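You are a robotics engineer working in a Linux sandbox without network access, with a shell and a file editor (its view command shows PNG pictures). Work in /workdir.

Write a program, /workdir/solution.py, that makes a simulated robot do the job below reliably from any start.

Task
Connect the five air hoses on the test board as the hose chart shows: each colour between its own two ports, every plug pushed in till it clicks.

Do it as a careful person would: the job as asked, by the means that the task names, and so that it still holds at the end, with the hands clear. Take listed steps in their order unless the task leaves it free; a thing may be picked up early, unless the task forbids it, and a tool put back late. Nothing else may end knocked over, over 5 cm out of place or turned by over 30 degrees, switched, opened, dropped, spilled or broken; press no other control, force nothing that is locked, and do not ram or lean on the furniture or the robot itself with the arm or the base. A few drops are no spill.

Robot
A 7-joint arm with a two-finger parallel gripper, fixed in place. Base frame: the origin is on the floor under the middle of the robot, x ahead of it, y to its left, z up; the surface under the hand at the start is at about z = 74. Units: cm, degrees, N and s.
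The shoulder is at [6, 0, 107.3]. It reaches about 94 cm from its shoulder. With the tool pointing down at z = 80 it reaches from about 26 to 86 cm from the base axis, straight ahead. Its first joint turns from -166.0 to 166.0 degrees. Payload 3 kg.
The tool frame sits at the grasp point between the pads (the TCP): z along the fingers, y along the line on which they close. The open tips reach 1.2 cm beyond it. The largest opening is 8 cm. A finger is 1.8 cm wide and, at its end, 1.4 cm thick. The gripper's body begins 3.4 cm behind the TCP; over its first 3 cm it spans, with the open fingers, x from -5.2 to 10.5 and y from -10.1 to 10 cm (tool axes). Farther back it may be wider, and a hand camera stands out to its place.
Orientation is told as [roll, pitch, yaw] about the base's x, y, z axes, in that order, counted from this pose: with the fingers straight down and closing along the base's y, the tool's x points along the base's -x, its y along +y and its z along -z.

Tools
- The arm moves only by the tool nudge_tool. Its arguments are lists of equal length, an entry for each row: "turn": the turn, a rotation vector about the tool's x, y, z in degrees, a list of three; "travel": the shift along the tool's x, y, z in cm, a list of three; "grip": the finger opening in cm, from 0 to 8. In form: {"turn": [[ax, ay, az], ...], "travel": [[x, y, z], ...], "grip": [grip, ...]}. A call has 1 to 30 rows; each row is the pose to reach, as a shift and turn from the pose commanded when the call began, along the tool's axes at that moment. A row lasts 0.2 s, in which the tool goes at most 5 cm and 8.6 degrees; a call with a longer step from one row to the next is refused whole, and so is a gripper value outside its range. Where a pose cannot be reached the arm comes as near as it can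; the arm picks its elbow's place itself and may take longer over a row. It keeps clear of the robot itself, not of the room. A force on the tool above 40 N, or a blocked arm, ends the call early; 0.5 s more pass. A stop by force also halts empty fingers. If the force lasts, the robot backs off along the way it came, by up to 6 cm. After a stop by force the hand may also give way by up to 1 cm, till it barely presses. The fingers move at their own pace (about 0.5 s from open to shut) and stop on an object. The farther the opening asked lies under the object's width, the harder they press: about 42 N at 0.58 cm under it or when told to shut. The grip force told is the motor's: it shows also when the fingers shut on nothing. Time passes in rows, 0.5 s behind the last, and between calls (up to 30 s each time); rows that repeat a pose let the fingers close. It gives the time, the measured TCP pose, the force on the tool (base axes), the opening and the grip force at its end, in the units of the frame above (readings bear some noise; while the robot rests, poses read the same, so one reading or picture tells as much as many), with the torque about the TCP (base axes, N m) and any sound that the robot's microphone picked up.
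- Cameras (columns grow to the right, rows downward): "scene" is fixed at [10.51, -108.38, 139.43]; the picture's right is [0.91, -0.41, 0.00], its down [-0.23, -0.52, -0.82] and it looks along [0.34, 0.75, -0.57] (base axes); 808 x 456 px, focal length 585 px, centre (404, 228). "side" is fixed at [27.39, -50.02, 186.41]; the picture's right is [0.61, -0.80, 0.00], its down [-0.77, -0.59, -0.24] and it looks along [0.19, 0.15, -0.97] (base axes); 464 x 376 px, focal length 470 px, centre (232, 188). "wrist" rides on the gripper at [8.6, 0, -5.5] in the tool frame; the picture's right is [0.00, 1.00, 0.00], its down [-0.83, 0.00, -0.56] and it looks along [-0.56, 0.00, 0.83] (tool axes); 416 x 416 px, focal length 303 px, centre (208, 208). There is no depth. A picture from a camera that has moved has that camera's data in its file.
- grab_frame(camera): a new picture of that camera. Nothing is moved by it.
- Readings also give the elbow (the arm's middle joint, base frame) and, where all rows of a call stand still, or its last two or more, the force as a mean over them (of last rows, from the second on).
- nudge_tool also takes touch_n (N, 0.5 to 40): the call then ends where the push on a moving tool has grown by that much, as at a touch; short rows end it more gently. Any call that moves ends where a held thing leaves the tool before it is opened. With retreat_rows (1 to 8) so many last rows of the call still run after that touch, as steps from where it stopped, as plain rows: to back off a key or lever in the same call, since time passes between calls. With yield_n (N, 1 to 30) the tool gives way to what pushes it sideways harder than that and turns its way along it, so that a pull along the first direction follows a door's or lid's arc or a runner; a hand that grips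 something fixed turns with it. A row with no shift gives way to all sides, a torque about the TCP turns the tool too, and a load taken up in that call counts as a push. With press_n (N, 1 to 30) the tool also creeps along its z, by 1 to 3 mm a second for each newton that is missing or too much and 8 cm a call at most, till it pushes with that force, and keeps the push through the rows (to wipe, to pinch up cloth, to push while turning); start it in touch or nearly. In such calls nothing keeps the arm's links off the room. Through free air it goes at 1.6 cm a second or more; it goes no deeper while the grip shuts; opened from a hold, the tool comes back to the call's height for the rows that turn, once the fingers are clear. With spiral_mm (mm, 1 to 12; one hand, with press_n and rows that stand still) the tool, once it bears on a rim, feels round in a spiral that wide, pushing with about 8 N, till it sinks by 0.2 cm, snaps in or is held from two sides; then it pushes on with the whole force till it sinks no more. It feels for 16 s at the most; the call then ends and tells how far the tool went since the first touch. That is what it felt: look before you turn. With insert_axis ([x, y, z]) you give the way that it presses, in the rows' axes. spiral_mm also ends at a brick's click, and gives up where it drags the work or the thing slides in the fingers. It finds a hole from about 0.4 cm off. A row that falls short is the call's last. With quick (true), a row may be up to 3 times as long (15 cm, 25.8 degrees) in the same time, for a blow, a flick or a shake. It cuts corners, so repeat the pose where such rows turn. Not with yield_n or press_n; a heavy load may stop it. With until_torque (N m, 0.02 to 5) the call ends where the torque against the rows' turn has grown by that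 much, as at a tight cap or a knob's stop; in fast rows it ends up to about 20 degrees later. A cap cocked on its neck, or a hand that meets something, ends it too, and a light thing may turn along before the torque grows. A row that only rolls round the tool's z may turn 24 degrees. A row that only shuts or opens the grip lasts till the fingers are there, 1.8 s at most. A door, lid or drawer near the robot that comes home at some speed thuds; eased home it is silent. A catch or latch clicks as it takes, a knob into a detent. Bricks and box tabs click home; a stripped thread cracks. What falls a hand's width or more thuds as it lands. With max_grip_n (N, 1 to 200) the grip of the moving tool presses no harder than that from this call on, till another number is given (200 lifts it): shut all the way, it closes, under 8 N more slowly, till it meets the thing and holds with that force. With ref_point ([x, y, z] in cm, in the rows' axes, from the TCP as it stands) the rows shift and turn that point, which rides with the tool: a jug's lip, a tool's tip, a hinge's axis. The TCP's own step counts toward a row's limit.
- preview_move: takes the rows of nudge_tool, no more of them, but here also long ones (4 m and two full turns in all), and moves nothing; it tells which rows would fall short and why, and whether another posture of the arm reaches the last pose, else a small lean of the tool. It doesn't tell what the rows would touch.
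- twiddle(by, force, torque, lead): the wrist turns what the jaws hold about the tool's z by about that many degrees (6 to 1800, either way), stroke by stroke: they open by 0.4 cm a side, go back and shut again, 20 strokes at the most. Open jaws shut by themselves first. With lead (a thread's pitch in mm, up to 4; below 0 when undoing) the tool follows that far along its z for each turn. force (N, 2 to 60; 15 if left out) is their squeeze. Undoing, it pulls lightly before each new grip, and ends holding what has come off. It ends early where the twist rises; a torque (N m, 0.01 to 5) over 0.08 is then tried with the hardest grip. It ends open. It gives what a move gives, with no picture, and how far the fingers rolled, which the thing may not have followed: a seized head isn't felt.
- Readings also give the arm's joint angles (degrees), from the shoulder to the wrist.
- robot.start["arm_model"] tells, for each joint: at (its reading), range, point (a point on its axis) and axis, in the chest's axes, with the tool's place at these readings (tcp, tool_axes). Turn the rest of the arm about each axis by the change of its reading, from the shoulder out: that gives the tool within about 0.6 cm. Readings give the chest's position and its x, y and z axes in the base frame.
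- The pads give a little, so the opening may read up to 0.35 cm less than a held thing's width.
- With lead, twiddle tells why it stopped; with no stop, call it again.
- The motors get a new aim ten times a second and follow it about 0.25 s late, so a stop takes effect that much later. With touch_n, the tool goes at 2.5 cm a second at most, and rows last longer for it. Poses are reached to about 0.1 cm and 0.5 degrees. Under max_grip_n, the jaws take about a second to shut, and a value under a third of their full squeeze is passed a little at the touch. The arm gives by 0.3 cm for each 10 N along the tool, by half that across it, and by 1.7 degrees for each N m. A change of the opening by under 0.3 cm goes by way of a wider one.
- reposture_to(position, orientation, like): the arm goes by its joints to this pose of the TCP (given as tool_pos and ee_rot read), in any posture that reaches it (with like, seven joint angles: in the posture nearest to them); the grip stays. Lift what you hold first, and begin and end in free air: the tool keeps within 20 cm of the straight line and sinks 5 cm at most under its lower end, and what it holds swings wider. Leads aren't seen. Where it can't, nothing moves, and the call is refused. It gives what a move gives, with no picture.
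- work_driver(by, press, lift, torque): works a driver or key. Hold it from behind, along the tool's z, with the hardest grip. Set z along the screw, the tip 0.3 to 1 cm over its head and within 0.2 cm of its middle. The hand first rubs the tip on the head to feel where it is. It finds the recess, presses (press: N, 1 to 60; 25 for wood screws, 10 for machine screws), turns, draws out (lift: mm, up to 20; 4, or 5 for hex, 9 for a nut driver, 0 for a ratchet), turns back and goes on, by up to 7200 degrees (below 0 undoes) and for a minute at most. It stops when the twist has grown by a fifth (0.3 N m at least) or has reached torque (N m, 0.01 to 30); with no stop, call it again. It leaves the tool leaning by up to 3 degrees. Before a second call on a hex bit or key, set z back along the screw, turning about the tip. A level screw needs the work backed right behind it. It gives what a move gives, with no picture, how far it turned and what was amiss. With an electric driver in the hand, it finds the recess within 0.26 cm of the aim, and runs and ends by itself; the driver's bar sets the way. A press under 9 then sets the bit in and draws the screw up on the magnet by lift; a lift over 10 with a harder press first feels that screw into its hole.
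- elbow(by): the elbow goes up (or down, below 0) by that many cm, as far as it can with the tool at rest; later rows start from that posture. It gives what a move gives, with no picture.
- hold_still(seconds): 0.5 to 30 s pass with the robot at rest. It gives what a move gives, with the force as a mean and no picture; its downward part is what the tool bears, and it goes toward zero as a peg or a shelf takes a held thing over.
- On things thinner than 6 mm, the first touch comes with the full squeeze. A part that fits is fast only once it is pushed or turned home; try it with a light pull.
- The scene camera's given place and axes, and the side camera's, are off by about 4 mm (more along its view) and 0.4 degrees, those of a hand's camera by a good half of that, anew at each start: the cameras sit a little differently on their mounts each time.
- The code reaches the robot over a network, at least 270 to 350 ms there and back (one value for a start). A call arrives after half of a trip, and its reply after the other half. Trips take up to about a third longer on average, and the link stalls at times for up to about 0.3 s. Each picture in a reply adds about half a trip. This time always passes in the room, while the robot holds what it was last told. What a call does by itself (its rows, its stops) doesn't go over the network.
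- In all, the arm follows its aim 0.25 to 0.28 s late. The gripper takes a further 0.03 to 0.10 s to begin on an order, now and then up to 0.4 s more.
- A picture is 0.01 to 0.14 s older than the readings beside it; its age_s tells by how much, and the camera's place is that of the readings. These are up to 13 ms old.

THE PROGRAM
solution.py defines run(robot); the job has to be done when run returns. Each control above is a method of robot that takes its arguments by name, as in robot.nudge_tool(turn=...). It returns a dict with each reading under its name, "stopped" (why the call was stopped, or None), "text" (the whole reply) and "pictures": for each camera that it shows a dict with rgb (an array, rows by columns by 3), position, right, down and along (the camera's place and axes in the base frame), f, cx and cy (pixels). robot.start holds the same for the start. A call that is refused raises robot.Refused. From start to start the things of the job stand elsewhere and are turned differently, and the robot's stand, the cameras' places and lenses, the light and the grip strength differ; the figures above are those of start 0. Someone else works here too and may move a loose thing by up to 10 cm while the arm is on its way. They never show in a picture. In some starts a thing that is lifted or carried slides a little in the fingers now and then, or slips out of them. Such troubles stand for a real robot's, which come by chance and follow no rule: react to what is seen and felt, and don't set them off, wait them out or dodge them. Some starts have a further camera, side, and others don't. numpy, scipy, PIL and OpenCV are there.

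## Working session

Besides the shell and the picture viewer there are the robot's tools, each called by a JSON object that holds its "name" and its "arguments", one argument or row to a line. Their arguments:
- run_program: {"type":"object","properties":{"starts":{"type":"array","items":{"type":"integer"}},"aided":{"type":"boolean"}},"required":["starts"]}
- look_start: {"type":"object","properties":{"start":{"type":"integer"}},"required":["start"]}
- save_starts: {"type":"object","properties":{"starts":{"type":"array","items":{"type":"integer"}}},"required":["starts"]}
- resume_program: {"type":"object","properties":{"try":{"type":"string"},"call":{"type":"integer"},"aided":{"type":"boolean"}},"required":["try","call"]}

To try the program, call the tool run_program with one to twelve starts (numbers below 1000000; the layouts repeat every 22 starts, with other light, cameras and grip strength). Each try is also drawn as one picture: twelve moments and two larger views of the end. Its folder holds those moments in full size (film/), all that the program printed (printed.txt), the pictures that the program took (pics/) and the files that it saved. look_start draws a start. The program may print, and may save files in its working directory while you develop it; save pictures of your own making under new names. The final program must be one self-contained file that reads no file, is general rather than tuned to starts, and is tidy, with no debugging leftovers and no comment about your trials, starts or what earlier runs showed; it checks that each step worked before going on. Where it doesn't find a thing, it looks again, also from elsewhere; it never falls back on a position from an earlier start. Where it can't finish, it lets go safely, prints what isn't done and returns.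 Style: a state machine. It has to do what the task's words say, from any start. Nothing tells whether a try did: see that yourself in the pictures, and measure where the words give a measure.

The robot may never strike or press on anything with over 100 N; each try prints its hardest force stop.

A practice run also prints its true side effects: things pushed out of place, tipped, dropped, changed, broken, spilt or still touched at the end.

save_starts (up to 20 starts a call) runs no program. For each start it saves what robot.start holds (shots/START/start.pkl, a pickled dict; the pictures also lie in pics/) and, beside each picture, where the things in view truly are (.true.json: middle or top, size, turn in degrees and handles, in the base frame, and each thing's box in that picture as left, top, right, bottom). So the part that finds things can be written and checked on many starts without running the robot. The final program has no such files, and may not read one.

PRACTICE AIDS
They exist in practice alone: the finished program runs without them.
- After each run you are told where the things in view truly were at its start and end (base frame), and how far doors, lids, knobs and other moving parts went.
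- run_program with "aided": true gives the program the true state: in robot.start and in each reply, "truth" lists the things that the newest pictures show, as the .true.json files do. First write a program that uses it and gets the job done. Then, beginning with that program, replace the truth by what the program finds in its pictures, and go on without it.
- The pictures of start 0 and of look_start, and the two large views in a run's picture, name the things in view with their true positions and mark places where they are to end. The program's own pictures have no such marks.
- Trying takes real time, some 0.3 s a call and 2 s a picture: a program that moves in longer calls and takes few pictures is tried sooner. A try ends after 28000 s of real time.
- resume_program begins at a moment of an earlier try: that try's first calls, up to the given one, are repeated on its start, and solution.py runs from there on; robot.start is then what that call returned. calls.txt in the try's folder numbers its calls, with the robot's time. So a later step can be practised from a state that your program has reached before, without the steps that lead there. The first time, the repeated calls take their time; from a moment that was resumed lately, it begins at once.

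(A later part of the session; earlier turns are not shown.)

```bash
cd /workdir && ls -la . dev && wc -l dev/p*.py
```

```text
.:
total 44
drwxr-xr-x  8 agent agent 4096 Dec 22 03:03 .
drwxr-xr-x 22 root  root  4096 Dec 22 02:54 ..
drwxr-xr-x  3 agent agent 4096 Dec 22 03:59 dev
drwxr-xr-x  2 agent agent 4096 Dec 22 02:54 pics
drwxr-xr-x 18 agent agent 4096 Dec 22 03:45 runs
drwxr-xr-x 42 agent agent 4096 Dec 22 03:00 shots
-rw-r--r--  1 agent agent   98 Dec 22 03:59 solution.py
drwxr-xr-x  3 agent agent 4096 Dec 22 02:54 start0
drwxr-xr-x  2 agent agent 4096 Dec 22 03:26 v

dev:
total 260
drwxr-xr-x 3 agent agent  4096 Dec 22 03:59 .
drwxr-xr-x 8 agent agent  4096 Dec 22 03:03 ..
drwxr-xr-x 2 agent agent  4096 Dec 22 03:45 __pycache__
-rw-r--r-- 1 agent agent  3281 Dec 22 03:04 ba0.py
-rw-r--r-- 1 agent agent  1738 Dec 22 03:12 board0.py
-rw-r--r-- 1 agent agent  2536 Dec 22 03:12 boards.pkl
-rw-r--r-- 1 agent agent    45 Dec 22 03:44 build.sh
-rw-r--r-- 1 agent agent  2151 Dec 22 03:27 exp1.py
-rw-r--r-- 1 agent agent  1494 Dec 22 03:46 ikm.py
-rw-r--r-- 1 agent agent   692 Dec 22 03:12 k1.py
-rw-r--r-- 1 agent agent   697 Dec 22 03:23 k2.py
-rw-r--r-- 1 agent agent  1219 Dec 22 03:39 k3.py
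-rw-r--r-- 1 agent agent  2566 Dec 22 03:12 kin0.py
-rw-r--r-- 1 agent agent   834 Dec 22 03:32 lay.py
-rw-r--r-- 1 agent agent  2124 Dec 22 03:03 lib0.py
-rw-r--r-- 1 agent agent 66746 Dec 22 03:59 main.py
-rw-r--r-- 1 agent agent   871 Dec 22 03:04 mont.py
-rw-r--r-- 1 agent agent   720 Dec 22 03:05 ortho.py
-rw-r--r-- 1 agent agent 10264 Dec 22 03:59 p1_geometry.py
-rw-r--r-- 1 agent agent  6037 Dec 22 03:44 p2_arm.py
-rw-r--r-- 1 agent agent  5823 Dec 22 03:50 p3_board.py
-rw-r--r-- 1 agent agent  9654 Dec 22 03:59 p4_plugs.py
-rw-r--r-- 1 agent agent  8362 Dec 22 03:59 p5_room.py
-rw-r--r-- 1 agent agent 12036 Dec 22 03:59 p6_plan.py
-rw-r--r-- 1 agent agent 14570 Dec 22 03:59 p7_job.py
-rw-r--r-- 1 agent agent  1223 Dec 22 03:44 rec.py
-rw-r--r-- 1 agent agent   685 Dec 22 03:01 sheet.py
-rw-r--r-- 1 agent agent   511 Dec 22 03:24 show.py
-rw-r--r-- 1 agent agent   416 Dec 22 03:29 show3.sh
-rw-r--r-- 1 agent agent   453 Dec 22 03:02 t1.py
-rw-r--r-- 1 agent agent  1553 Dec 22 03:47 t3.py
-rw-r--r-- 1 agent agent  1081 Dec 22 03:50 t4.py
-rw-r--r-- 1 agent agent   552 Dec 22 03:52 t5.py
-rw-r--r-- 1 agent agent  1544 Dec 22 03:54 t6.py
-rw-r--r-- 1 agent agent   974 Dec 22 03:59 t7.py
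-rw-r--r-- 1 agent agent   979 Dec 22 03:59 wrap.py
  250 dev/p1_geometry.py
  146 dev/p2_arm.py
  121 dev/p3_board.py
  225 dev/p4_plugs.py
  161 dev/p5_room.py
  234 dev/p6_plan.py
  306 dev/p7_job.py
 1443 total
```

```bash
cd /workdir && cat dev/p1_geometry.py dev/p2_arm.py
```

```text
"""Connects the five air hoses of the test board as the hose chart shows.

Lengths are in cm and angles in degrees.  Once the board is found, everything
is told in the board's frame: its origin is on the table under the middle of
the plate, x points away from the robot and y toward the AIR manifold.
"""
from dataclasses import dataclass, replace

import cv2
import numpy as np
from scipy import ndimage
from scipy.optimize import least_squares
from scipy.spatial.transform import Rotation

# ------------------------------------------------------------------ the job


@dataclass(frozen=True)
class Step:
    """One plug to be pushed in.

    The hand leans toward one of the given bearings at the port.  If the hose's other plug
    is still loose, it is laid down toward one of the trails, where it can be picked up.
    """
    colour: str
    port: str
    partner: str  # the port for the hose's other plug
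    leans: tuple
    trails: tuple = ()


# The hose chart, in an order that leaves the hand room at every port.
STEPS = [
    Step("blue", "LIFT P", "AIR 2", (-65, -55, -45), (62, 55, 68, 48, 42)),
    Step("blue", "AIR 2", "LIFT P", (20, 10, 0, 30)),
    Step("green", "LIFT UP", "LIFT A", (70, 60, 80), (-100, -90, -110, -80)),
    Step("green", "LIFT A", "LIFT UP", (0, -10, 10)),
    Step("blue", "PUSH P", "AIR 1", (-55, -45, -35), (65, 70, 58, 75)),
    Step("blue", "AIR 1", "PUSH P", (20, 10, 0, 30)),
    Step("red", "PUSH A", "PUSHER OUT", (-55, -45, -35), (60, 65, 55, 70)),
    Step("yellow", "PUSHER IN", "PUSH B", (65, 55, 75), (-100, -90, -110, -80)),
    Step("red", "PUSHER OUT", "PUSH A", (-5, -12, 5)),
    Step("yellow", "PUSH B", "PUSHER IN", (0, -10, 10)),
]
HOSE_COLOURS = ("blue", "green", "yellow", "red")
TABLE_Z = 74.0
PLATE = (10.0, 23.0, 0.6)  # half width, half length, height
PORTS = {  # middle of each port's top
    "AIR 1": (5.0, 18.5, 4.83), "AIR 2": (-4.5, 18.5, 4.83),
    "PUSH P": (5.0, 10.5, 5.23), "PUSH A": (5.0, 6.0, 5.23), "PUSH B": (5.0, 1.5, 5.23),
    "LIFT P": (-4.5, 10.5, 5.23), "LIFT A": (-4.5, 6.0, 5.23),
    "PUSHER OUT": (5.0, -8.3, 5.63), "PUSHER IN": (5.0, -15.7, 5.63),
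    "LIFT UP": (-4.5, -9.3, 5.63),
}
PORTS = {name: np.array(top) for name, top in PORTS.items()}
BLOCKS = [  # x from, x to, y from, y to, height
    (-7.5, 7.5, 17.0, 20.0, 3.3), (-0.7, 0.7, 20.0, 22.0, 2.6),
    (-5.8, -3.2, 1.4, 12.2, 3.8), (3.7, 6.3, -3.1, 12.2, 3.8),
    (-6.1, -2.9, -14.3, -7.7, 4.1), (-5.4, -3.6, -19.0, -14.3, 3.3),
    (3.4, 6.6, -17.3, -6.7, 4.1), (4.1, 5.9, -22.0, -17.3, 3.3),
]
BUTTONS = [(-4.5, 2.7, 4.1), (5.0, -1.8, 4.1)]
CHART_HEIGHT = 27.0
LOOP_HEIGHT = 24.0  # of a connected hose
PORT_RADIUS = 0.8

# A plug, along its axis from the middle of its coloured body.
BODY_HALF, BODY_RADIUS, TIP, FERRULE = 1.2, 0.72, 2.3, 2.1
HOSE_LENGTH, HOSE_RADIUS = 30.6, 0.25
LYING_HEIGHT = 0.65  # of a plug's middle over what it lies on
SEATED_HEIGHT = 1.27  # of a latched plug's middle over its port

UP = np.array([0.0, 0.0, 1.0])

# ----------------------------------------------------------------- geometry


def unit(vector):
    vector = np.asarray(vector, float)
    return vector / np.linalg.norm(vector)


def wrap(angle):
    return (angle + 180.0) % 360.0 - 180.0


def spin(axis, angle):
    """Rotation matrices about x, y or z (0, 1, 2) for one or many angles."""
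    angle = np.radians(angle)
    cos, sin = np.cos(angle), np.sin(angle)
    i, j = (axis + 1) % 3, (axis + 2) % 3
    matrix = np.zeros(np.shape(angle) + (3, 3))
    matrix[..., axis, axis] = 1.0
    matrix[..., i, i] = matrix[..., j, j] = cos
    matrix[..., j, i], matrix[..., i, j] = sin, -sin
    return matrix


def heading(yaw):
    return spin(2, yaw)[:, 0]


def bearing(vector):
    return float(np.degrees(np.arctan2(vector[1], vector[0])))


@dataclass
class Pose:
    place: np.ndarray
    axes: np.ndarray  # as columns

    def __matmul__(self, other):
        return Pose(self.apply(other.place), self.axes @ other.axes)

    def apply(self, points):
        return np.asarray(points) @ self.axes.T + self.place

    def inverse(self):
        return Pose(-self.place @ self.axes, self.axes.T)

    def shifted(self, shift):
        return Pose(self.place + shift, self.axes)

    def step_to(self, other):
        """The shift and the rotation vector to another pose, in this pose's axes."""
        turn = Rotation.from_matrix(self.axes.T @ other.axes).as_rotvec(degrees=True)
        return (other.place - self.place) @ self.axes, turn

    def stepped(self, shift, turn):
        return self @ Pose(shift, Rotation.from_rotvec(turn, degrees=True).as_matrix())

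    def distance_to(self, other):
        return tuple(np.linalg.norm(part) for part in self.step_to(other))


def line(*poses):
    """Closely spaced poses along straight legs through the given ones."""
    path = [poses[0]]
    for start, end in zip(poses, poses[1:]):
        shift, turn = start.step_to(end)
        count = int(max(np.linalg.norm(shift) / 1.5, np.linalg.norm(turn) / 4)) + 1
        path += [start.stepped(shift * k / count, turn * k / count) for k in range(1, count + 1)]
    return path


def plug_pose(place, yaw, pitch, roll=0.0):
    """A plug's frame: x toward its tip, which dips by pitch; z toward the hand."""
    return Pose(np.array(place, float), spin(2, yaw) @ spin(1, pitch) @ spin(0, roll))


def grip_pose(slant, depth=0.92, along=-0.45):
    """The tool in a plug's frame, with the fingers at slant to the plug's axis."""
    return Pose(np.array([along, 0.0, depth]), spin(1, 90.0 + slant) @ spin(2, 180.0))


CAMERA_IN_TOOL = Pose(np.array([8.6, 0.0, -5.5]), spin(1, -34.0) @ spin(2, 90.0))


def looking_pose(eye, target, yaw):
    """The tool's pose that puts its camera at eye, facing target, picture's top toward yaw."""
    along = unit(np.subtract(target, eye))
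    right = unit(np.cross(along, heading(yaw)))
    camera = Pose(np.array(eye, float), np.column_stack([right, np.cross(along, right), along]))
    return camera @ CAMERA_IN_TOOL.inverse()


def looking_down(x, y, z, yaw):
    return looking_pose((x, y, z), (x, y, 0.0), yaw)


# --------------------------------------------------------------- kinematics


class Kinematics:
    """The seven-joint arm, in the base frame."""

    AXES = (2, 1, 2, 1, 2, 1, 2)
    LINKS = np.array([[0, 0, 0], [0, 0, 0], [0, 0, 31.6], [8.25, 0, 0],
                      [-8.25, 0, 38.4], [0, 0, 0], [-8.8, 0, 0]])
    HAND_LENGTH = 20.7

    def __init__(self, start):
        model = start["arm_model"]
        self.limits = np.array(model["range"])
        self.shoulder = np.add(start["chest position"], model["point"][1])

    def margin(self, joints):
        return np.minimum(joints - self.limits[:, 0], self.limits[:, 1] - joints).min(-1)

    def chain(self, joints):
        """For rows of joint angles: the tool's places and axes, the joints' places and axes."""
        place, axes = np.tile(self.shoulder, (len(joints), 1)), np.eye(3)
        points, directions = [], []
        for axis, link, angle in zip(self.AXES, self.LINKS, joints.T):
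            place = place + axes @ link
            axes = axes @ spin(axis, angle)
            points.append(place)
            directions.append(axes[..., axis])
        tool = place + axes[..., 2] * self.HAND_LENGTH
        return tool, axes, np.stack(points, 1), np.stack(directions, 1)

    def postures(self, pose):
        """Postures that reach a pose, solved for a range of angles of the last joint."""
        upper, fore = self.LINKS[2] + self.LINKS[3], self.LINKS[4]
        q7 = np.arange(self.limits[6, 0] + 2, self.limits[6, 1], 5.0)
        axes6 = pose.axes @ spin(2, -q7)
        reach = pose.place - axes6 @ (self.LINKS[6] + UP * self.HAND_LENGTH) - self.shoulder
        with np.errstate(invalid="ignore"):
            bend = np.arccos(((reach ** 2).sum(1) - upper @ upper - fore @ fore)
                             / (2 * np.linalg.norm(upper) * np.linalg.norm(fore)))
            q4 = np.degrees(bend + np.arctan2(upper[0], upper[2]) - np.arctan2(fore[0], fore[2]))
            in4 = spin(1, -q4) @ upper + fore
            in6 = np.einsum("nij,ni->nj", axes6, reach)
            roll = np.degrees(np.arcsin(-in6[:, 1] / in4[:, 0]))
        found = []
        for q5 in (roll, 180.0 - roll):
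            q6 = np.degrees(np.arctan2(in4[:, 0] * np.cos(np.radians(q5)), in4[:, 2])
                            - np.arctan2(in6[:, 0], in6[:, 2]))
            axes3 = axes6 @ spin(1, -q6) @ spin(2, -q5) @ spin(1, -q4)
            for sign in (1, -1):
                q1 = np.degrees(np.arctan2(sign * axes3[:, 1, 2], sign * axes3[:, 0, 2]))
                q2 = np.degrees(sign * np.arccos(np.clip(axes3[:, 2, 2], -1, 1)))
                q3 = np.degrees(np.arctan2(sign * axes3[:, 2, 1], -sign * axes3[:, 2, 0]))
                found.append(np.column_stack([q1, q2, q3, q4, wrap(q5), wrap(q6), q7]))
        found = np.vstack(found)
        found = found[np.isfinite(found).all(1)]
        return found[self.margin(found) > 1]

    def track(self, joints, path):
        """The postures that the arm's controller goes through along a path, for rows of
        starting postures, and for each the least room that its joints have on the way."""
        history, room = [], self.margin(joints)
        for pose in path:
            before = joints
            for _ in range(2):
                place, axes, points, directions = self.chain(joints)
                turn = Rotation.from_matrix(pose.axes @ axes.swapaxes(1, 2)).as_rotvec()
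                error = np.hstack([(pose.place - place) / 50, turn])
                rates = np.concatenate([np.cross(directions, place[:, None] - points) / 50,
                                        directions], 2)
                weights = np.linalg.solve(rates.swapaxes(1, 2) @ rates + 1e-4 * np.eye(6),
                                          error[..., None])
                joints = joints + np.degrees(rates @ weights)[..., 0]
            haste = abs(joints - before).max(1)
            room = np.minimum.reduce([room, self.margin(joints), 2 * (25 - haste),
                                      joints[:, 3] - 35, 30 - 1000 * abs(error).max(1)])
            history.append(joints)
        return np.array(history), room


# ---------------------------------------------------------------- the robot

FINGERS_DOWN = np.diag([-1.0, 1.0, -1.0])


class Setback(Exception):
    """A step did not work out; the state machine decides how to go on."""


@dataclass
class View:
    """A picture with the pose of its camera (x right, y down, z along the view)."""
    rgb: np.ndarray
    camera: Pose
    focal: float
    middle: np.ndarray

    @classmethod
    def of(cls, picture):
        axes = np.column_stack([picture["right"], picture["down"], picture["along"]])
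        camera = Pose(np.array(picture["position"], float), Rotation.from_matrix(axes).as_matrix())
        return cls(np.asarray(picture["rgb"]), camera, picture["f"],
                   np.array([picture["cx"], picture["cy"]]) - 0.5)

    def project(self, points):
        seen = self.camera.inverse().apply(points)
        return seen[..., :2] / np.maximum(seen[..., 2:], 1e-3) * self.focal + self.middle

    def sample(self, image, points, outside=0):
        """What an image of this view holds at a two-dimensional array of points."""
        pixels = np.clip(self.project(points), -9, 9999).astype(np.float32)
        return cv2.remap(image, pixels[..., 0], pixels[..., 1], cv2.INTER_LINEAR,
                         borderValue=[outside] * 3)

    def ray(self, pixel):
        return self.camera.axes @ np.append((pixel - self.middle) / self.focal, 1.0)

    def on_level(self, pixel, height):
        ray = self.ray(pixel)
        return self.camera.place + ray * (height - self.camera.place[2]) / ray[2]


class Arm:
    """Moves the tool through poses of the board's frame and keeps the last readings."""

    def __init__(self, robot):
        self.robot = robot
        self.reply = robot.start
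        self.kinematics = Kinematics(robot.start)
        self.board = Pose(np.zeros(3), np.eye(3))  # in the base frame
        self.mount = Pose(np.zeros(3), np.eye(3))  # the hand camera, seen from its given pose
        self.opening = float(np.clip(self.reply["gripper_width"], 0, 8))
        self.aim = self.pose
        self.pops = 0

    def set_board(self, board):
        self.aim = board.inverse() @ self.board @ self.aim
        self.board = board

    @property
    def pose(self):
        axes = Rotation.from_euler("xyz", self.reply["ee_rot"], degrees=True).as_matrix()
        return self.board.inverse() @ Pose(np.array(self.reply["tool_pos"]), axes @ FINGERS_DOWN)

    @property
    def joints(self):
        return np.array(self.reply["joint angles"])

    @property
    def width(self):
        return self.reply["gripper_width"]

    @property
    def force(self):
        return np.array(self.reply.get("mean force", self.reply["ft_force"])) @ self.board.axes

    def heard(self, sound):
        return any(row.startswith("heard") and sound in row
                   for row in self.reply["text"].splitlines())

    def look(self, camera="wrist"):
        view = View.of(self.robot.grab_frame(camera=camera)["pictures"][camera])
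        pose = self.board.inverse() @ view.camera
        return replace(view, camera=pose @ self.mount if camera == "wrist" else pose)

    def rows(self, poses, opening=None, **options):
        """One call of nudge_tool; tells whether it ran to its end."""
        if opening is not None:
            self.opening = opening
        steps = [self.aim.step_to(pose) for pose in poses]
        self.reply = self.robot.nudge_tool(
            turn=[turn.tolist() for _, turn in steps], travel=[shift.tolist() for shift, _ in steps],
            grip=[self.opening] * len(poses), **options)
        self.pops += self.heard("pop")
        off, askew = self.pose.distance_to(poses[-1])
        done = not self.reply["stopped"] and off < 1.0 and askew < 2.5
        self.aim = poses[-1] if done and "press_n" not in options else self.pose
        return done

    def follow(self, path, speed=4.2, opening=None, rest=0, **options):
        """Goes along closely spaced poses at speed (cm a row), easing in and out."""
        path = line(self.aim, path[0]) + path[1:]
        rate = min(7.5, 2.5 * speed)
        legs = [max(far / speed, turn / rate, 1e-6) for far, turn in
                (a.distance_to(b) for a, b in zip(path, path[1:]))]
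        marks = np.concatenate([[0], np.cumsum(legs)])
        paces = np.ones(int(marks[-1]) + 2)
        paces[[0, -1]] = 0.5
        poses = []
        for at in np.interp(np.cumsum(paces) / paces.sum() * marks[-1], marks, range(len(path))):
            k = min(int(at), len(path) - 2)
            shift, turn = path[k].step_to(path[k + 1])
            poses.append(path[k].stepped(shift * (at - k), turn * (at - k)))
        poses += [path[-1]] * rest
        for first in range(0, len(poses), 30):
            batch = poses[first:first + 30]
            off, askew = self.aim.distance_to(batch[0])
            if off > 4.9 or askew > 8.5 or not self.rows(batch, opening, **options):
                return False
        if rest >= 2 and np.linalg.norm(self.force) < 2.5:
            self.aim = self.pose
        return True

    def go(self, path, speed=4.2, **options):
        """As follow, for a way that has to be free."""
        if not self.follow(path if isinstance(path, list) else [path], speed, **options):
            raise Setback("the arm stopped short: %s" % (self.reply["stopped"] or "out of reach"))

    def set_opening(self, opening):
        self.rows([self.aim] * 3, opening)

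    def reposture(self, pose, joints):
        target = self.board @ pose
        angles = Rotation.from_matrix(target.axes @ FINGERS_DOWN).as_euler("xyz", degrees=True)
        try:
            self.reply = self.robot.reposture_to(
                position=target.place.tolist(), orientation=angles.tolist(), like=joints.tolist())
        except self.robot.Refused:
            return False
        self.pops += self.heard("pop")
        self.aim = self.pose
        if self.reply["stopped"]:
            raise Setback("the arm stopped short: %s" % self.reply["stopped"])
        return True
```

```bash
cd /workdir && cat dev/p3_board.py dev/p4_plugs.py dev/p5_room.py
```

```text
# -------------------------------------------------------- finding the board


def level_grid(xs, ys, height):
    """Points of a level plane; rows go with y and columns with x."""
    x, y = np.meshgrid(xs, ys)
    return np.stack([x, y, np.full(x.shape, float(height))], -1)


def ramp(value, zero, one):
    return np.clip((value - zero) / (one - zero), 0.0, 1.0)


def sight_board(view):
    """The board's rough pose in the view's frame, and a score: a white plate, gold at one end."""
    reach = np.arange(-95.0, 96.0)
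    image = cv2.GaussianBlur(view.rgb, (0, 0), 1.2)
    low, high = (view.sample(image, level_grid(reach, reach, TABLE_Z + rise)).astype(np.float32)
                 for rise in (0.6, 3.2))
    grey = low.mean(2)
    table = ramp((low[..., 2] - low[..., 0]) / (grey + 10), 0.05, 0.2) * (grey > 30) * (grey < 190)
    plate = (ramp(grey, 120, 170) * (1 - table) - table).astype(np.float32)
    gold = (ramp((high[..., 0] - high[..., 2]) / (high.mean(2) + 10), 0.4, 0.7)
            * (high[..., 1] > 0.55 * high[..., 0])).astype(np.float32)
    around = level_grid(np.arange(-32, 33), np.arange(-32, 33), 0)
    best, board = -np.inf, None
    for yaw in range(0, 360, 3):
        x, y, _ = np.moveaxis(around @ spin(2, yaw), -1, 0)
        edge = np.maximum(abs(x) - PLATE[0], abs(y) - PLATE[1])
        inside, outside, manifold = (
            (part / part.sum()).astype(np.float32) for part in
            ((edge < 0) & (edge > -2.5), (edge > 0) & (edge < 2.5),
             (abs(x + 0.5) < 7) & (abs(y - 18.5) < 1.6)))
        score = cv2.filter2D(plate, -1, (inside - outside) / 2) + cv2.filter2D(gold, -1, manifold)
        row, column = np.unravel_index(score.argmax(), score.shape)
        if score[row, column] > best:
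            best = score[row, column]
            board = Pose(np.array([reach[column], reach[row], TABLE_Z]), spin(2, yaw))
    return board, best


def port_likeness(view, top, reach, cell):
    """How much each spot around top looks like a port: a dark disc in a pale ring."""
    rim = int(0.6 / cell)
    offsets = np.arange(-int(reach / cell) - rim, int(reach / cell) + rim + 1) * cell
    grey = cv2.cvtColor(view.rgb, cv2.COLOR_RGB2GRAY).astype(np.float32)
    patch = view.sample(grey, level_grid(offsets, offsets, 0) + top, outside=128)
    radius = np.hypot(*np.mgrid[-rim:rim + 1, -rim:rim + 1]) * cell
    disc, ring = ramp(radius, 0.38, 0.28), ramp(abs(radius - 0.52), 0.12, 0.06)
    disc, ring = (np.float32(part / part.sum()) for part in (disc, ring))
    contrast = cv2.filter2D(patch, -1, ring - disc)
    spread = np.sqrt(np.maximum(
        cv2.filter2D(patch ** 2, -1, ring) - cv2.filter2D(patch, -1, ring) ** 2, 0))
    return ramp(contrast - spread, 0, 255)[rim:-rim, rim:-rim], offsets[rim:-rim]


def place_board(views):
    """The board's pose in the views' frame, to a few mm, from its pattern of ports."""
    cell, maps = 0.1, []
    for top in PORTS.values():
        found = [port_likeness(view, top, 8.0, cell)[0] for view in views]
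        maps.append(sum(cv2.dilate(np.minimum(one, 0.3), np.ones((5, 5))) for one in found))
    best, board, half, middle = -1.0, None, 50, len(maps[0]) // 2
    for yaw in np.arange(-8, 8.1, 0.5):
        score = 0
        for top, likeness in zip(PORTS.values(), maps):
            x, y = middle + np.round((spin(2, yaw) @ top - top)[:2] / cell).astype(int)
            score = score + likeness[y - half:y + half + 1, x - half:x + half + 1]
        score = cv2.GaussianBlur(score, (0, 0), 1.5)
        if score.max() > best:
            best = score.max()
            y, x = (np.array(np.unravel_index(score.argmax(), score.shape)) - half) * cell
            board = Pose(np.array([x, y, 0.0]), spin(2, yaw))
    return board


def calibrate(views):
    """Fits the board's pose and the hand camera's seat on its mount to the ports seen.

    Returns both as corrections, with the number of sightings that agree with them.
    """
    rough = place_board(views)

    def unpack(values):
        board = rough @ Pose(values[:3], spin(2, values[3]))
        return board, Pose(np.zeros(3), np.eye(3)).stepped(values[4:7], values[7:])

    def corrected(values):
        board, mount = unpack(values)
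        return [replace(view, camera=board.inverse() @ view.camera @ mount) for view in views]

    def misses(values):
        now = corrected(values)
        pixels = [now[k].project(top) - pixel for k, top, pixel in sightings]
        return np.concatenate(pixels + [values[2:3] * 10, values[4:7], values[7:]])

    values, sightings = np.zeros(10), []
    for reach in (0.7, 0.4, 0.25):
        sightings = []
        for k, view in enumerate(corrected(values)):
            for top in PORTS.values():
                likeness, offsets = port_likeness(view, top, reach, 0.02)
                y, x = np.unravel_index(likeness.argmax(), likeness.shape)
                if likeness[y, x] > 0.12 and 0 < min(x, y) and max(x, y) < len(offsets) - 1:
                    sightings.append((k, top, view.project(top + [offsets[x], offsets[y], 0])))
        if len(sightings) < 8:
            return (*unpack(values), 0)
        values = least_squares(misses, values, loss="cauchy", f_scale=0.5).x
    errors = np.linalg.norm(misses(values)[:2 * len(sightings)].reshape(-1, 2), axis=1)
    return (*unpack(values), int((errors < 0.8).sum()))


def plate_white(views):
    """The colour in which the camera shows the white plate."""
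    spots = level_grid([-1.8, -1.2, 8.0, 9.0], np.arange(-20, 15, 1.0), PLATE[2])
    colours = np.vstack([view.sample(view.rgb, spots).reshape(-1, 3) for view in views])
    colours = colours[(colours.min(1) > 110) & (colours.max(1) < 252)]
    colours = colours[colours[:, 2] < 1.25 * colours[:, 0]]
    return np.median(colours, 0) if len(colours) else np.full(3, 200.0)


# -------------------------------------------------------- finding the plugs


def colour_maps(view, white):
    """For each pixel, how much it looks like each hose colour, and like the table."""
    red, green, blue = np.moveaxis(view.rgb / white, -1, 0).astype(np.float32)

    def over(one, other):
        return (one - other) / (one + other + 0.04)

    table = ((over(blue, red) > 0.07) & (over(blue, red) < 0.26) & (over(blue, green) > 0.01)
             & (green > 0.22) & (green < 0.95))
    return {
        "blue": ramp(over(blue, red), 0.24, 0.42) * ramp(over(blue, green), 0.0, 0.08),
        "green": ramp(over(green, blue), 0.0, 0.16) * ramp(over(green, red), 0.06, 0.18),
        "red": ramp(over(red, green), 0.15, 0.33),
        "yellow": (ramp(over(green, blue), 0.1, 0.34) * ramp(over(green, red), 0.12, 0.04)
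                   * ramp(over(red, green), 0.24, 0.16)),
        "black": np.float32(np.maximum(red, np.maximum(green, blue)) < 0.4),
        "table": cv2.morphologyEx(np.float32(table), cv2.MORPH_OPEN, np.ones((5, 5))),
    }


def box_corners(xs, ys, zs):
    return np.array([(x, y, z) for x in xs for y in ys for z in zs], float)


def finger_corners(opening):
    """The corners of the two fingers, in the tool's frame."""
    half = opening / 2
    return [np.vstack([box_corners((-0.9, 0.9), (side * half, side * (half + 1.4)), (1.2,)),
                       box_corners((-1.1, 1.1), (side * half, side * (half + 2.7)), (-3.4,))])
            for side in (1, -1)]


class Sighting:
    """A hand-camera picture, sorted by colour, with the part that the fingers leave open."""

    def __init__(self, view, white, opening):
        self.view = view
        self.maps = colour_maps(view, white)
        self.open = np.ones(view.rgb.shape[:2], np.float32)
        for corners in finger_corners(opening):
            self.hide(replace(view, camera=CAMERA_IN_TOOL).project(corners), 9)
        x0, x1, y0, y1, height = BLOCKS[0]
        manifold = box_corners((x0, x1), (y0, y1), (PLATE[2], height))
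        if (view.camera.inverse().apply(manifold)[:, 2] > 1).all():
            self.maps["yellow"] *= 1 - self.outline(view.project(manifold), 5)

    def outline(self, pixels, border):
        mask = np.zeros(self.view.rgb.shape[:2], np.uint8)
        hull = cv2.convexHull(np.round(np.clip(pixels, -9999, 9999)).astype(np.int32))
        cv2.fillConvexPoly(mask, hull, 1)
        cv2.polylines(mask, [hull], True, 1, 2 * border)
        return mask

    def hide(self, pixels, border):
        self.open *= 1 - self.outline(pixels, border)

    def at(self, image, points):
        """Smoothly interpolated values of an image at points of any shape."""
        pixels = self.view.project(points)
        return ndimage.map_coordinates(image, [pixels[..., 1], pixels[..., 0]], order=1)


@dataclass
class Plug:
    colour: str
    place: np.ndarray
    yaw: float
    pitch: float
    swell: float = 0.0  # by so many pixels its colour spreads past its outline
    match: float = 0.0

    @property
    def axis(self):
        return plug_pose(self.place, self.yaw, self.pitch).axes[:, 0]

    def __str__(self):
        return "%s plug at %s" % (self.colour, np.round(self.place, 1))


STENCIL_ALONG, STENCIL_ACROSS = (grid.ravel() for grid in np.meshgrid(
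    np.arange(-3.6, 3.61, 0.1), np.arange(-1.1, 1.11, 0.1)))


def stencil(plug, sighting):
    """Points across a plug as a camera sees it, and the colour that it should show there."""
    along, across = STENCIL_ALONG, abs(STENCIL_ACROSS)
    ray = plug.place - sighting.view.camera.place
    pixel = np.linalg.norm(ray) / sighting.view.focal
    soft = 0.06 + 0.9 * pixel
    lean = np.clip(unit(ray) @ plug.axis, -0.9, 0.9)
    bulge = abs(lean) / np.sqrt(1 - lean ** 2)
    points = (plug.place + np.outer(along, plug.axis)
              + np.outer(STENCIL_ACROSS, unit(np.cross(plug.axis, ray))))

    def inside(radius, start, end):
        cap = bulge * np.sqrt(np.maximum(radius ** 2 - across ** 2, 0))
        depth = np.minimum(radius - across, np.minimum(along - start, end - along) + cap)
        return ramp(depth + plug.swell * pixel, -soft, soft)

    if lean > 0:
        metal = inside(0.38, -FERRULE, -BODY_HALF)
    else:
        metal = inside(0.3, BODY_HALF, TIP)
    body = inside(BODY_RADIUS, -BODY_HALF, BODY_HALF) * (1 - metal)
    return points, np.maximum(body, inside(HOSE_RADIUS, -9.0, -FERRULE))


def stencil_weights(plug, sightings):
    """How far each stencil point counts in each sighting that shows the plug."""
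    weights = []
    for sighting in sightings:
        weight = sighting.at(sighting.open, stencil(plug, sighting)[0])
        if weight[abs(STENCIL_ALONG) < BODY_HALF].mean() > 0.6:
            weights.append((sighting, weight * np.where(abs(STENCIL_ALONG) > 2.8, 0.7, 1.0)))
    return weights


def stencil_misses(plug, weights):
    misses = []
    for sighting, weight in weights:
        points, expected = stencil(plug, sighting)
        misses.append(weight * (sighting.at(sighting.maps[plug.colour], points) - expected))
    return np.concatenate(misses)


def rate_plug(plug, sightings):
    """1 where the pictures show just this plug, about 0 where they show none."""
    weights = stencil_weights(plug, sightings)
    if not weights:
        return 0.0
    blank = sum(((weight * stencil(plug, sighting)[1]) ** 2).sum() for sighting, weight in weights)
    return float(1 - (stencil_misses(plug, weights) ** 2).sum() / blank)


def fit_plug(plug, sightings, doubts):
    """Moves a plug to where it suits the pictures; doubts(plug) tells what else speaks against a pose."""
    weights = stencil_weights(plug, sightings)
    if not weights:
        return replace(plug, match=0.0)

    def moved(values):
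        change = values - 1
        return replace(plug, place=plug.place + change[:3], yaw=plug.yaw + 30 * change[3],
                       pitch=plug.pitch + 30 * change[4], swell=plug.swell + 5 * change[5])

    def misses(values):
        guess = moved(values)
        return np.concatenate([stencil_misses(guess, weights), doubts(guess), [guess.swell]])

    best = moved(least_squares(misses, np.ones(6), diff_step=0.01, max_nfev=15, xtol=2e-3).x)
    return replace(best, yaw=wrap(best.yaw), match=rate_plug(best, sightings))


def resting_height(plug):
    """The height of the middle of a plug that touches the table or the plate."""
    sin, cos = abs(np.sin(np.radians(plug.pitch))), np.cos(np.radians(plug.pitch))
    on_plate = abs(plug.place[0]) < PLATE[0] and abs(plug.place[1]) < PLATE[1]
    return on_plate * PLATE[2] + max(LYING_HEIGHT * cos + BODY_HALF * sin,
                                     0.3 * cos + TIP * sin)


def resting_doubts(plug):
    gap = plug.place[2] - resting_height(plug)
    return np.array([1.5 * np.arctan(gap / 0.3) + 5 * min(gap, 0),
                     np.arctan(plug.pitch / 10) + min(plug.pitch, 0) / 5])


def blobs(sighting, colour):
    """The middles of patches of a colour that are as wide as a plug's body."""
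    view = sighting.view
    mask = cv2.morphologyEx((sighting.maps[colour] > 0.4).astype(np.uint8), cv2.MORPH_CLOSE,
                            np.ones((2, 2), np.uint8))
    depth = cv2.distanceTransform(mask, cv2.DIST_L2, cv2.DIST_MASK_PRECISE)
    room = cv2.distanceTransform(np.pad(sighting.open, 1).astype(np.uint8), cv2.DIST_L2, 3)
    pixels_per_cm = view.focal / (view.camera.place[2] - LYING_HEIGHT)
    labels, count = ndimage.label(depth > 0.3 + 0.36 * pixels_per_cm)
    for label in range(1, count + 1):
        pixels = np.argwhere(labels == label)[:, ::-1].astype(float)
        column, row = pixels.mean(0).astype(int)
        if 0.3 < len(pixels) / pixels_per_cm ** 2 < 5 and room[row, column] > pixels_per_cm:
            yield pixels.mean(0)


def plug_along_ray(sighting, pixel, colour, sightings):
    """The loose plug that best explains a patch of colour in one of the sightings."""
    def on_ray(height, yaw, pitch):
        return Plug(colour, sighting.view.on_level(pixel, height), yaw, pitch)

    fits = []
    for _ in range(2):
        yaw = max(range(0, 360, 12), key=lambda yaw: rate_plug(on_ray(0.8, yaw, 0), [sighting]))
        for turn in (0, 180):
            guesses = [on_ray(height, yaw + turn, pitch) for height, pitch in (
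                (0.65, 0), (1.1, 20), (1.7, 30), (2.4, 50), (3.2, 10), (4.5, 0), (6.0, 10))]
            guess = max(guesses, key=lambda plug: rate_plug(plug, sightings) - plug.place[2] / 50)
            fits.append(fit_plug(guess, sightings, resting_doubts))
        best = max(fits, key=lambda plug: plug.match)
        if not 0.3 < best.match < 0.9:
            break
        pixel = sighting.view.project(best.place)
    return best


def find_plugs(sightings, colour, wanted=lambda place: True):
    """The loose plugs of a colour that the sightings show, best match first."""
    fits = []
    for sighting in sightings:
        eye = sighting.view.camera.place
        for pixel in blobs(sighting, colour):
            ray = unit(sighting.view.ray(pixel))
            known = any(np.linalg.norm(np.cross(plug.place - eye, ray)) < 0.7 and plug.match > 0.88
                        for plug in fits)
            if ray[2] < -0.4 and not known and wanted(sighting.view.on_level(pixel, LYING_HEIGHT)):
                fits.append(plug_along_ray(sighting, pixel, colour, sightings))
    found = []
    for plug in sorted(fits, key=lambda plug: -plug.match):
        if plug.match > 0.6 and wanted(plug.place) and all(
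                np.linalg.norm(plug.place - other.place) > 1.1 for other in found):
            found.append(plug)
    return found


# ------------------------------------------------- what the hand must not hit


def box_points(xs, ys, zs, spacing=1.0):
    """Points all over the faces of a box."""
    marks = [np.linspace(low, high, int(np.ceil((high - low) / spacing)) + 1)
             for low, high in (xs, ys, zs)]
    points = box_corners(*marks)
    return points[((points == points.min(0)) | (points == points.max(0))).any(1)]


def hand_points():
    """Points on the hand and the wrist, without the fingers, in the tool's frame."""
    camera = Pose(np.array([9.5, 0.0, -6.8]), CAMERA_IN_TOOL.axes)
    barrel = [radius * heading(angle) + UP * z for angle in range(0, 360, 20)
              for radius, z in ((4.5, -10.5), (4.5, -13), (5, -16), (5.5, -20), (5.5, -26))]
    return np.vstack([
        box_points((-2.1, 2.1), (-10.1, 10.1), (-9.0, -3.4), 1.1),
        box_points((-3.2, 3.2), (-5.0, 5.0), (-10.0, -5.5), 1.3),
        box_points((-5.2, -2.1), (-2.5, 2.5), (-9.0, -4.6), 1.3),
        box_points((3.2, 8.5), (-0.6, 0.6), (-10.5, -7.5), 1.2),
        camera.apply(box_points(*[(-1.2, 1.2)] * 3, 0.8)),
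        box_points((-2.5, 2.5), (-8.8, 8.8), (-13.5, -11.0), 2.5), barrel])


def finger_points(opening):
    """Points on the fingers, in the tool's frame."""
    points = box_points((-0.9, 0.9), (0.0, 1.4), (-3.4, 1.2), 0.6)
    points[:, 1] = opening / 2 + points[:, 1] * (1 + ramp(points[:, 2], -0.9, -3.4))
    return np.vstack([points, points * [1, -1, 1]])


class Room:
    """Maps of the table top: how high things stand, and where hoses lie."""

    CELL = 0.25
    XS, YS = np.arange(-32, 64, CELL), np.arange(-68, 68, CELL)
    GROUND = level_grid(XS, YS, 0.2)
    HAND = hand_points()

    def __init__(self):
        x, y = self.GROUND[..., 0], self.GROUND[..., 1]
        self.board = PLATE[2] * self.within(-PLATE[0], PLATE[0], -PLATE[1], PLATE[1], 0.15)
        for *sides, height in BLOCKS:
            self.board = np.maximum(self.board, height * self.within(*sides, 0.5))
        for top in PORTS.values():
            self.board = np.maximum(self.board, top[2] * self.around(top, PORT_RADIUS + 0.1))
        for top in BUTTONS:
            self.board = np.maximum(self.board, (top[2] + 0.3) * self.around(top, 1.2))
        self.beyond = (x > 22) | (abs(y) > 58)
        self.bare = np.zeros(x.shape, bool)  # where the table has been seen
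        self.covered = np.zeros(x.shape, bool)  # where only something else has
        self.tall = np.zeros(x.shape, bool)
        self.supply = np.zeros(x.shape, bool)  # the black supply hose
        self.hoses = {colour: np.zeros(x.shape, bool) for colour in HOSE_COLOURS}
        self.set_standing([])

    def within(self, x0, x1, y0, y1, border=0.0):
        return np.outer((self.YS >= y0 - border) & (self.YS <= y1 + border),
                        (self.XS >= x0 - border) & (self.XS <= x1 + border))

    def around(self, place, radius):
        return np.hypot(self.XS - place[0], self.YS[:, None] - place[1]) <= radius

    def widened(self, cells, border):
        return cv2.distanceTransform(np.uint8(~cells), cv2.DIST_L2, 5) * self.CELL <= border

    def at(self, grid, points):
        cells = np.rint((np.asarray(points)[..., :2] - [self.XS[0], self.YS[0]]) / self.CELL)
        cells = np.clip(cells.astype(int), 0, [len(self.XS) - 1, len(self.YS) - 1])
        return grid[cells[..., 1], cells[..., 0]]

    def set_standing(self, ports):
        """Takes in which ports hold a plug."""
        self.standing = list(ports)
        self.heights = np.maximum(self.board, CHART_HEIGHT * self.widened(self.tall, 1.0))
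        self.heights = np.maximum(self.heights, 0.8 * self.supply)
        for name in ports:
            top = PORTS[name][2] + SEATED_HEIGHT + FERRULE + 0.3
            self.heights = np.maximum(self.heights, top * self.around(PORTS[name], 1.3))
        self.arm_heights = ndimage.maximum_filter(self.heights, int(11 / self.CELL))
        loops = sum(self.around(PORTS[name], 12) for name in ports) > 0
        self.travel_heights = np.maximum(self.arm_heights, LOOP_HEIGHT * loops)

    def bulky(self, cells):
        """The cells that belong to patches wider than hoses."""
        return self.widened(~self.widened(~cells, 1.6), 2.4) & cells

    def take_in(self, sightings):
        """Marks the chart and other tall things: there, no sighting shows the table."""
        bare, covered = np.zeros_like(self.bare), np.zeros_like(self.bare)
        for sighting in sightings:
            seen = sighting.view.sample(sighting.open, self.GROUND) > 0.9
            table = sighting.view.sample(sighting.maps["table"], self.GROUND) > 0.5
            bare |= seen & table
            covered |= self.bulky(seen & ~table)
        self.bare = bare | (self.bare & ~covered)
        self.covered = (self.covered | covered) & ~self.bare
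        self.supply |= ~self.bare & self.within(-6, 22, 22, 56) & np.logical_or.reduce(
            [sighting.view.sample(sighting.maps["black"] * sighting.open, self.GROUND) > 0.5
             for sighting in sightings])
        self.tall = (self.bulky(~self.bare) & self.beyond
                     | self.bulky(self.covered) & ~self.within(-32, 22, -48, 48)
                     & self.within(-12, 64, -68, 68))
        labels, count = ndimage.label(self.bulky(self.covered & self.within(22, 64, -48, 48)))
        if count:
            chart = labels == np.bincount(labels[labels > 0]).argmax()
            hull = cv2.convexHull(np.argwhere(chart)[:, ::-1].astype(np.int32))
            self.tall |= cv2.fillConvexPoly(np.zeros(chart.shape, np.uint8), hull, 1) > 0
        self.set_standing(self.standing)

    def blank_out(self, sighting):
        """Hides the tall things in a sighting, for the chart shows hoses too."""
        view, (height, width) = sighting.view, sighting.open.shape
        pixels = level_grid(np.arange(width) - view.middle[0], np.arange(height) - view.middle[1],
                            view.focal)
        rays = pixels / view.focal @ view.camera.axes.T
        ground = view.camera.place + rays * view.camera.place[2] / np.maximum(-rays[..., 2:], 0.05)
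        sighting.open *= self.at(self.widened(~self.tall, 1.0), ground)

    def note_hoses(self, sightings):
        """Marks where hoses lie, as far as the sightings show the table top."""
        for colour in HOSE_COLOURS:
            shown, seen = np.zeros((2,) + self.bare.shape)
            for sighting in sightings:
                visible = sighting.view.sample(sighting.open, self.GROUND) > 0.9
                shown += visible & (sighting.view.sample(sighting.maps[colour], self.GROUND) > 0.3)
                seen += visible
            self.hoses[colour] = np.where(seen > 0, shown > 0.55 * seen, self.hoses[colour])

    def clearance(self, path, opening, heights=None):
        """The least height of the hand and of its fingers over anything, along a path."""
        heights = self.heights if heights is None else heights
        gaps = []
        for points, spare in ((self.HAND, 0.4), (finger_points(opening), 0.0)):
            points = np.array([pose.apply(points) for pose in path])
            gaps.append((points[..., 2] - self.at(heights, points)).min() - spare)
        return min(gaps)

    def clutter(self, plug, others):
        """Heights of the loose plugs, and of the hoses, around one plug."""
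        offset = self.GROUND - plug.place
        own = ((abs(offset @ heading(plug.yaw + 90)) < 1.15)
               & (abs(offset @ heading(plug.yaw)) < 4.5))
        hoses = np.zeros(own.shape, bool)
        for colour, cells in self.hoses.items():
            hoses |= cells & ~own if colour == plug.colour else cells
        plugs = np.zeros(own.shape, bool)
        for other in others:
            if np.linalg.norm(other.place - plug.place) > 1.1:
                for along in (-0.7, 0.0, 0.7):
                    plugs |= self.around(other.place + along * other.axis, 0.85)
        return 1.3 * plugs, 2 * HOSE_RADIUS * hoses

    def arm_clearance(self, joints):
        """For joint places (..., 7, 3), the least height of the forearm's surface over anything."""
        elbows, wrists = joints[..., 3, :], joints[..., 4, :]
        points = np.stack([wrists + share * (elbows - wrists) for share in (0, 0.25, 0.5, 1)])
        return (points[..., 2] - 7.0 - self.at(self.arm_heights, points)).min(0)
```

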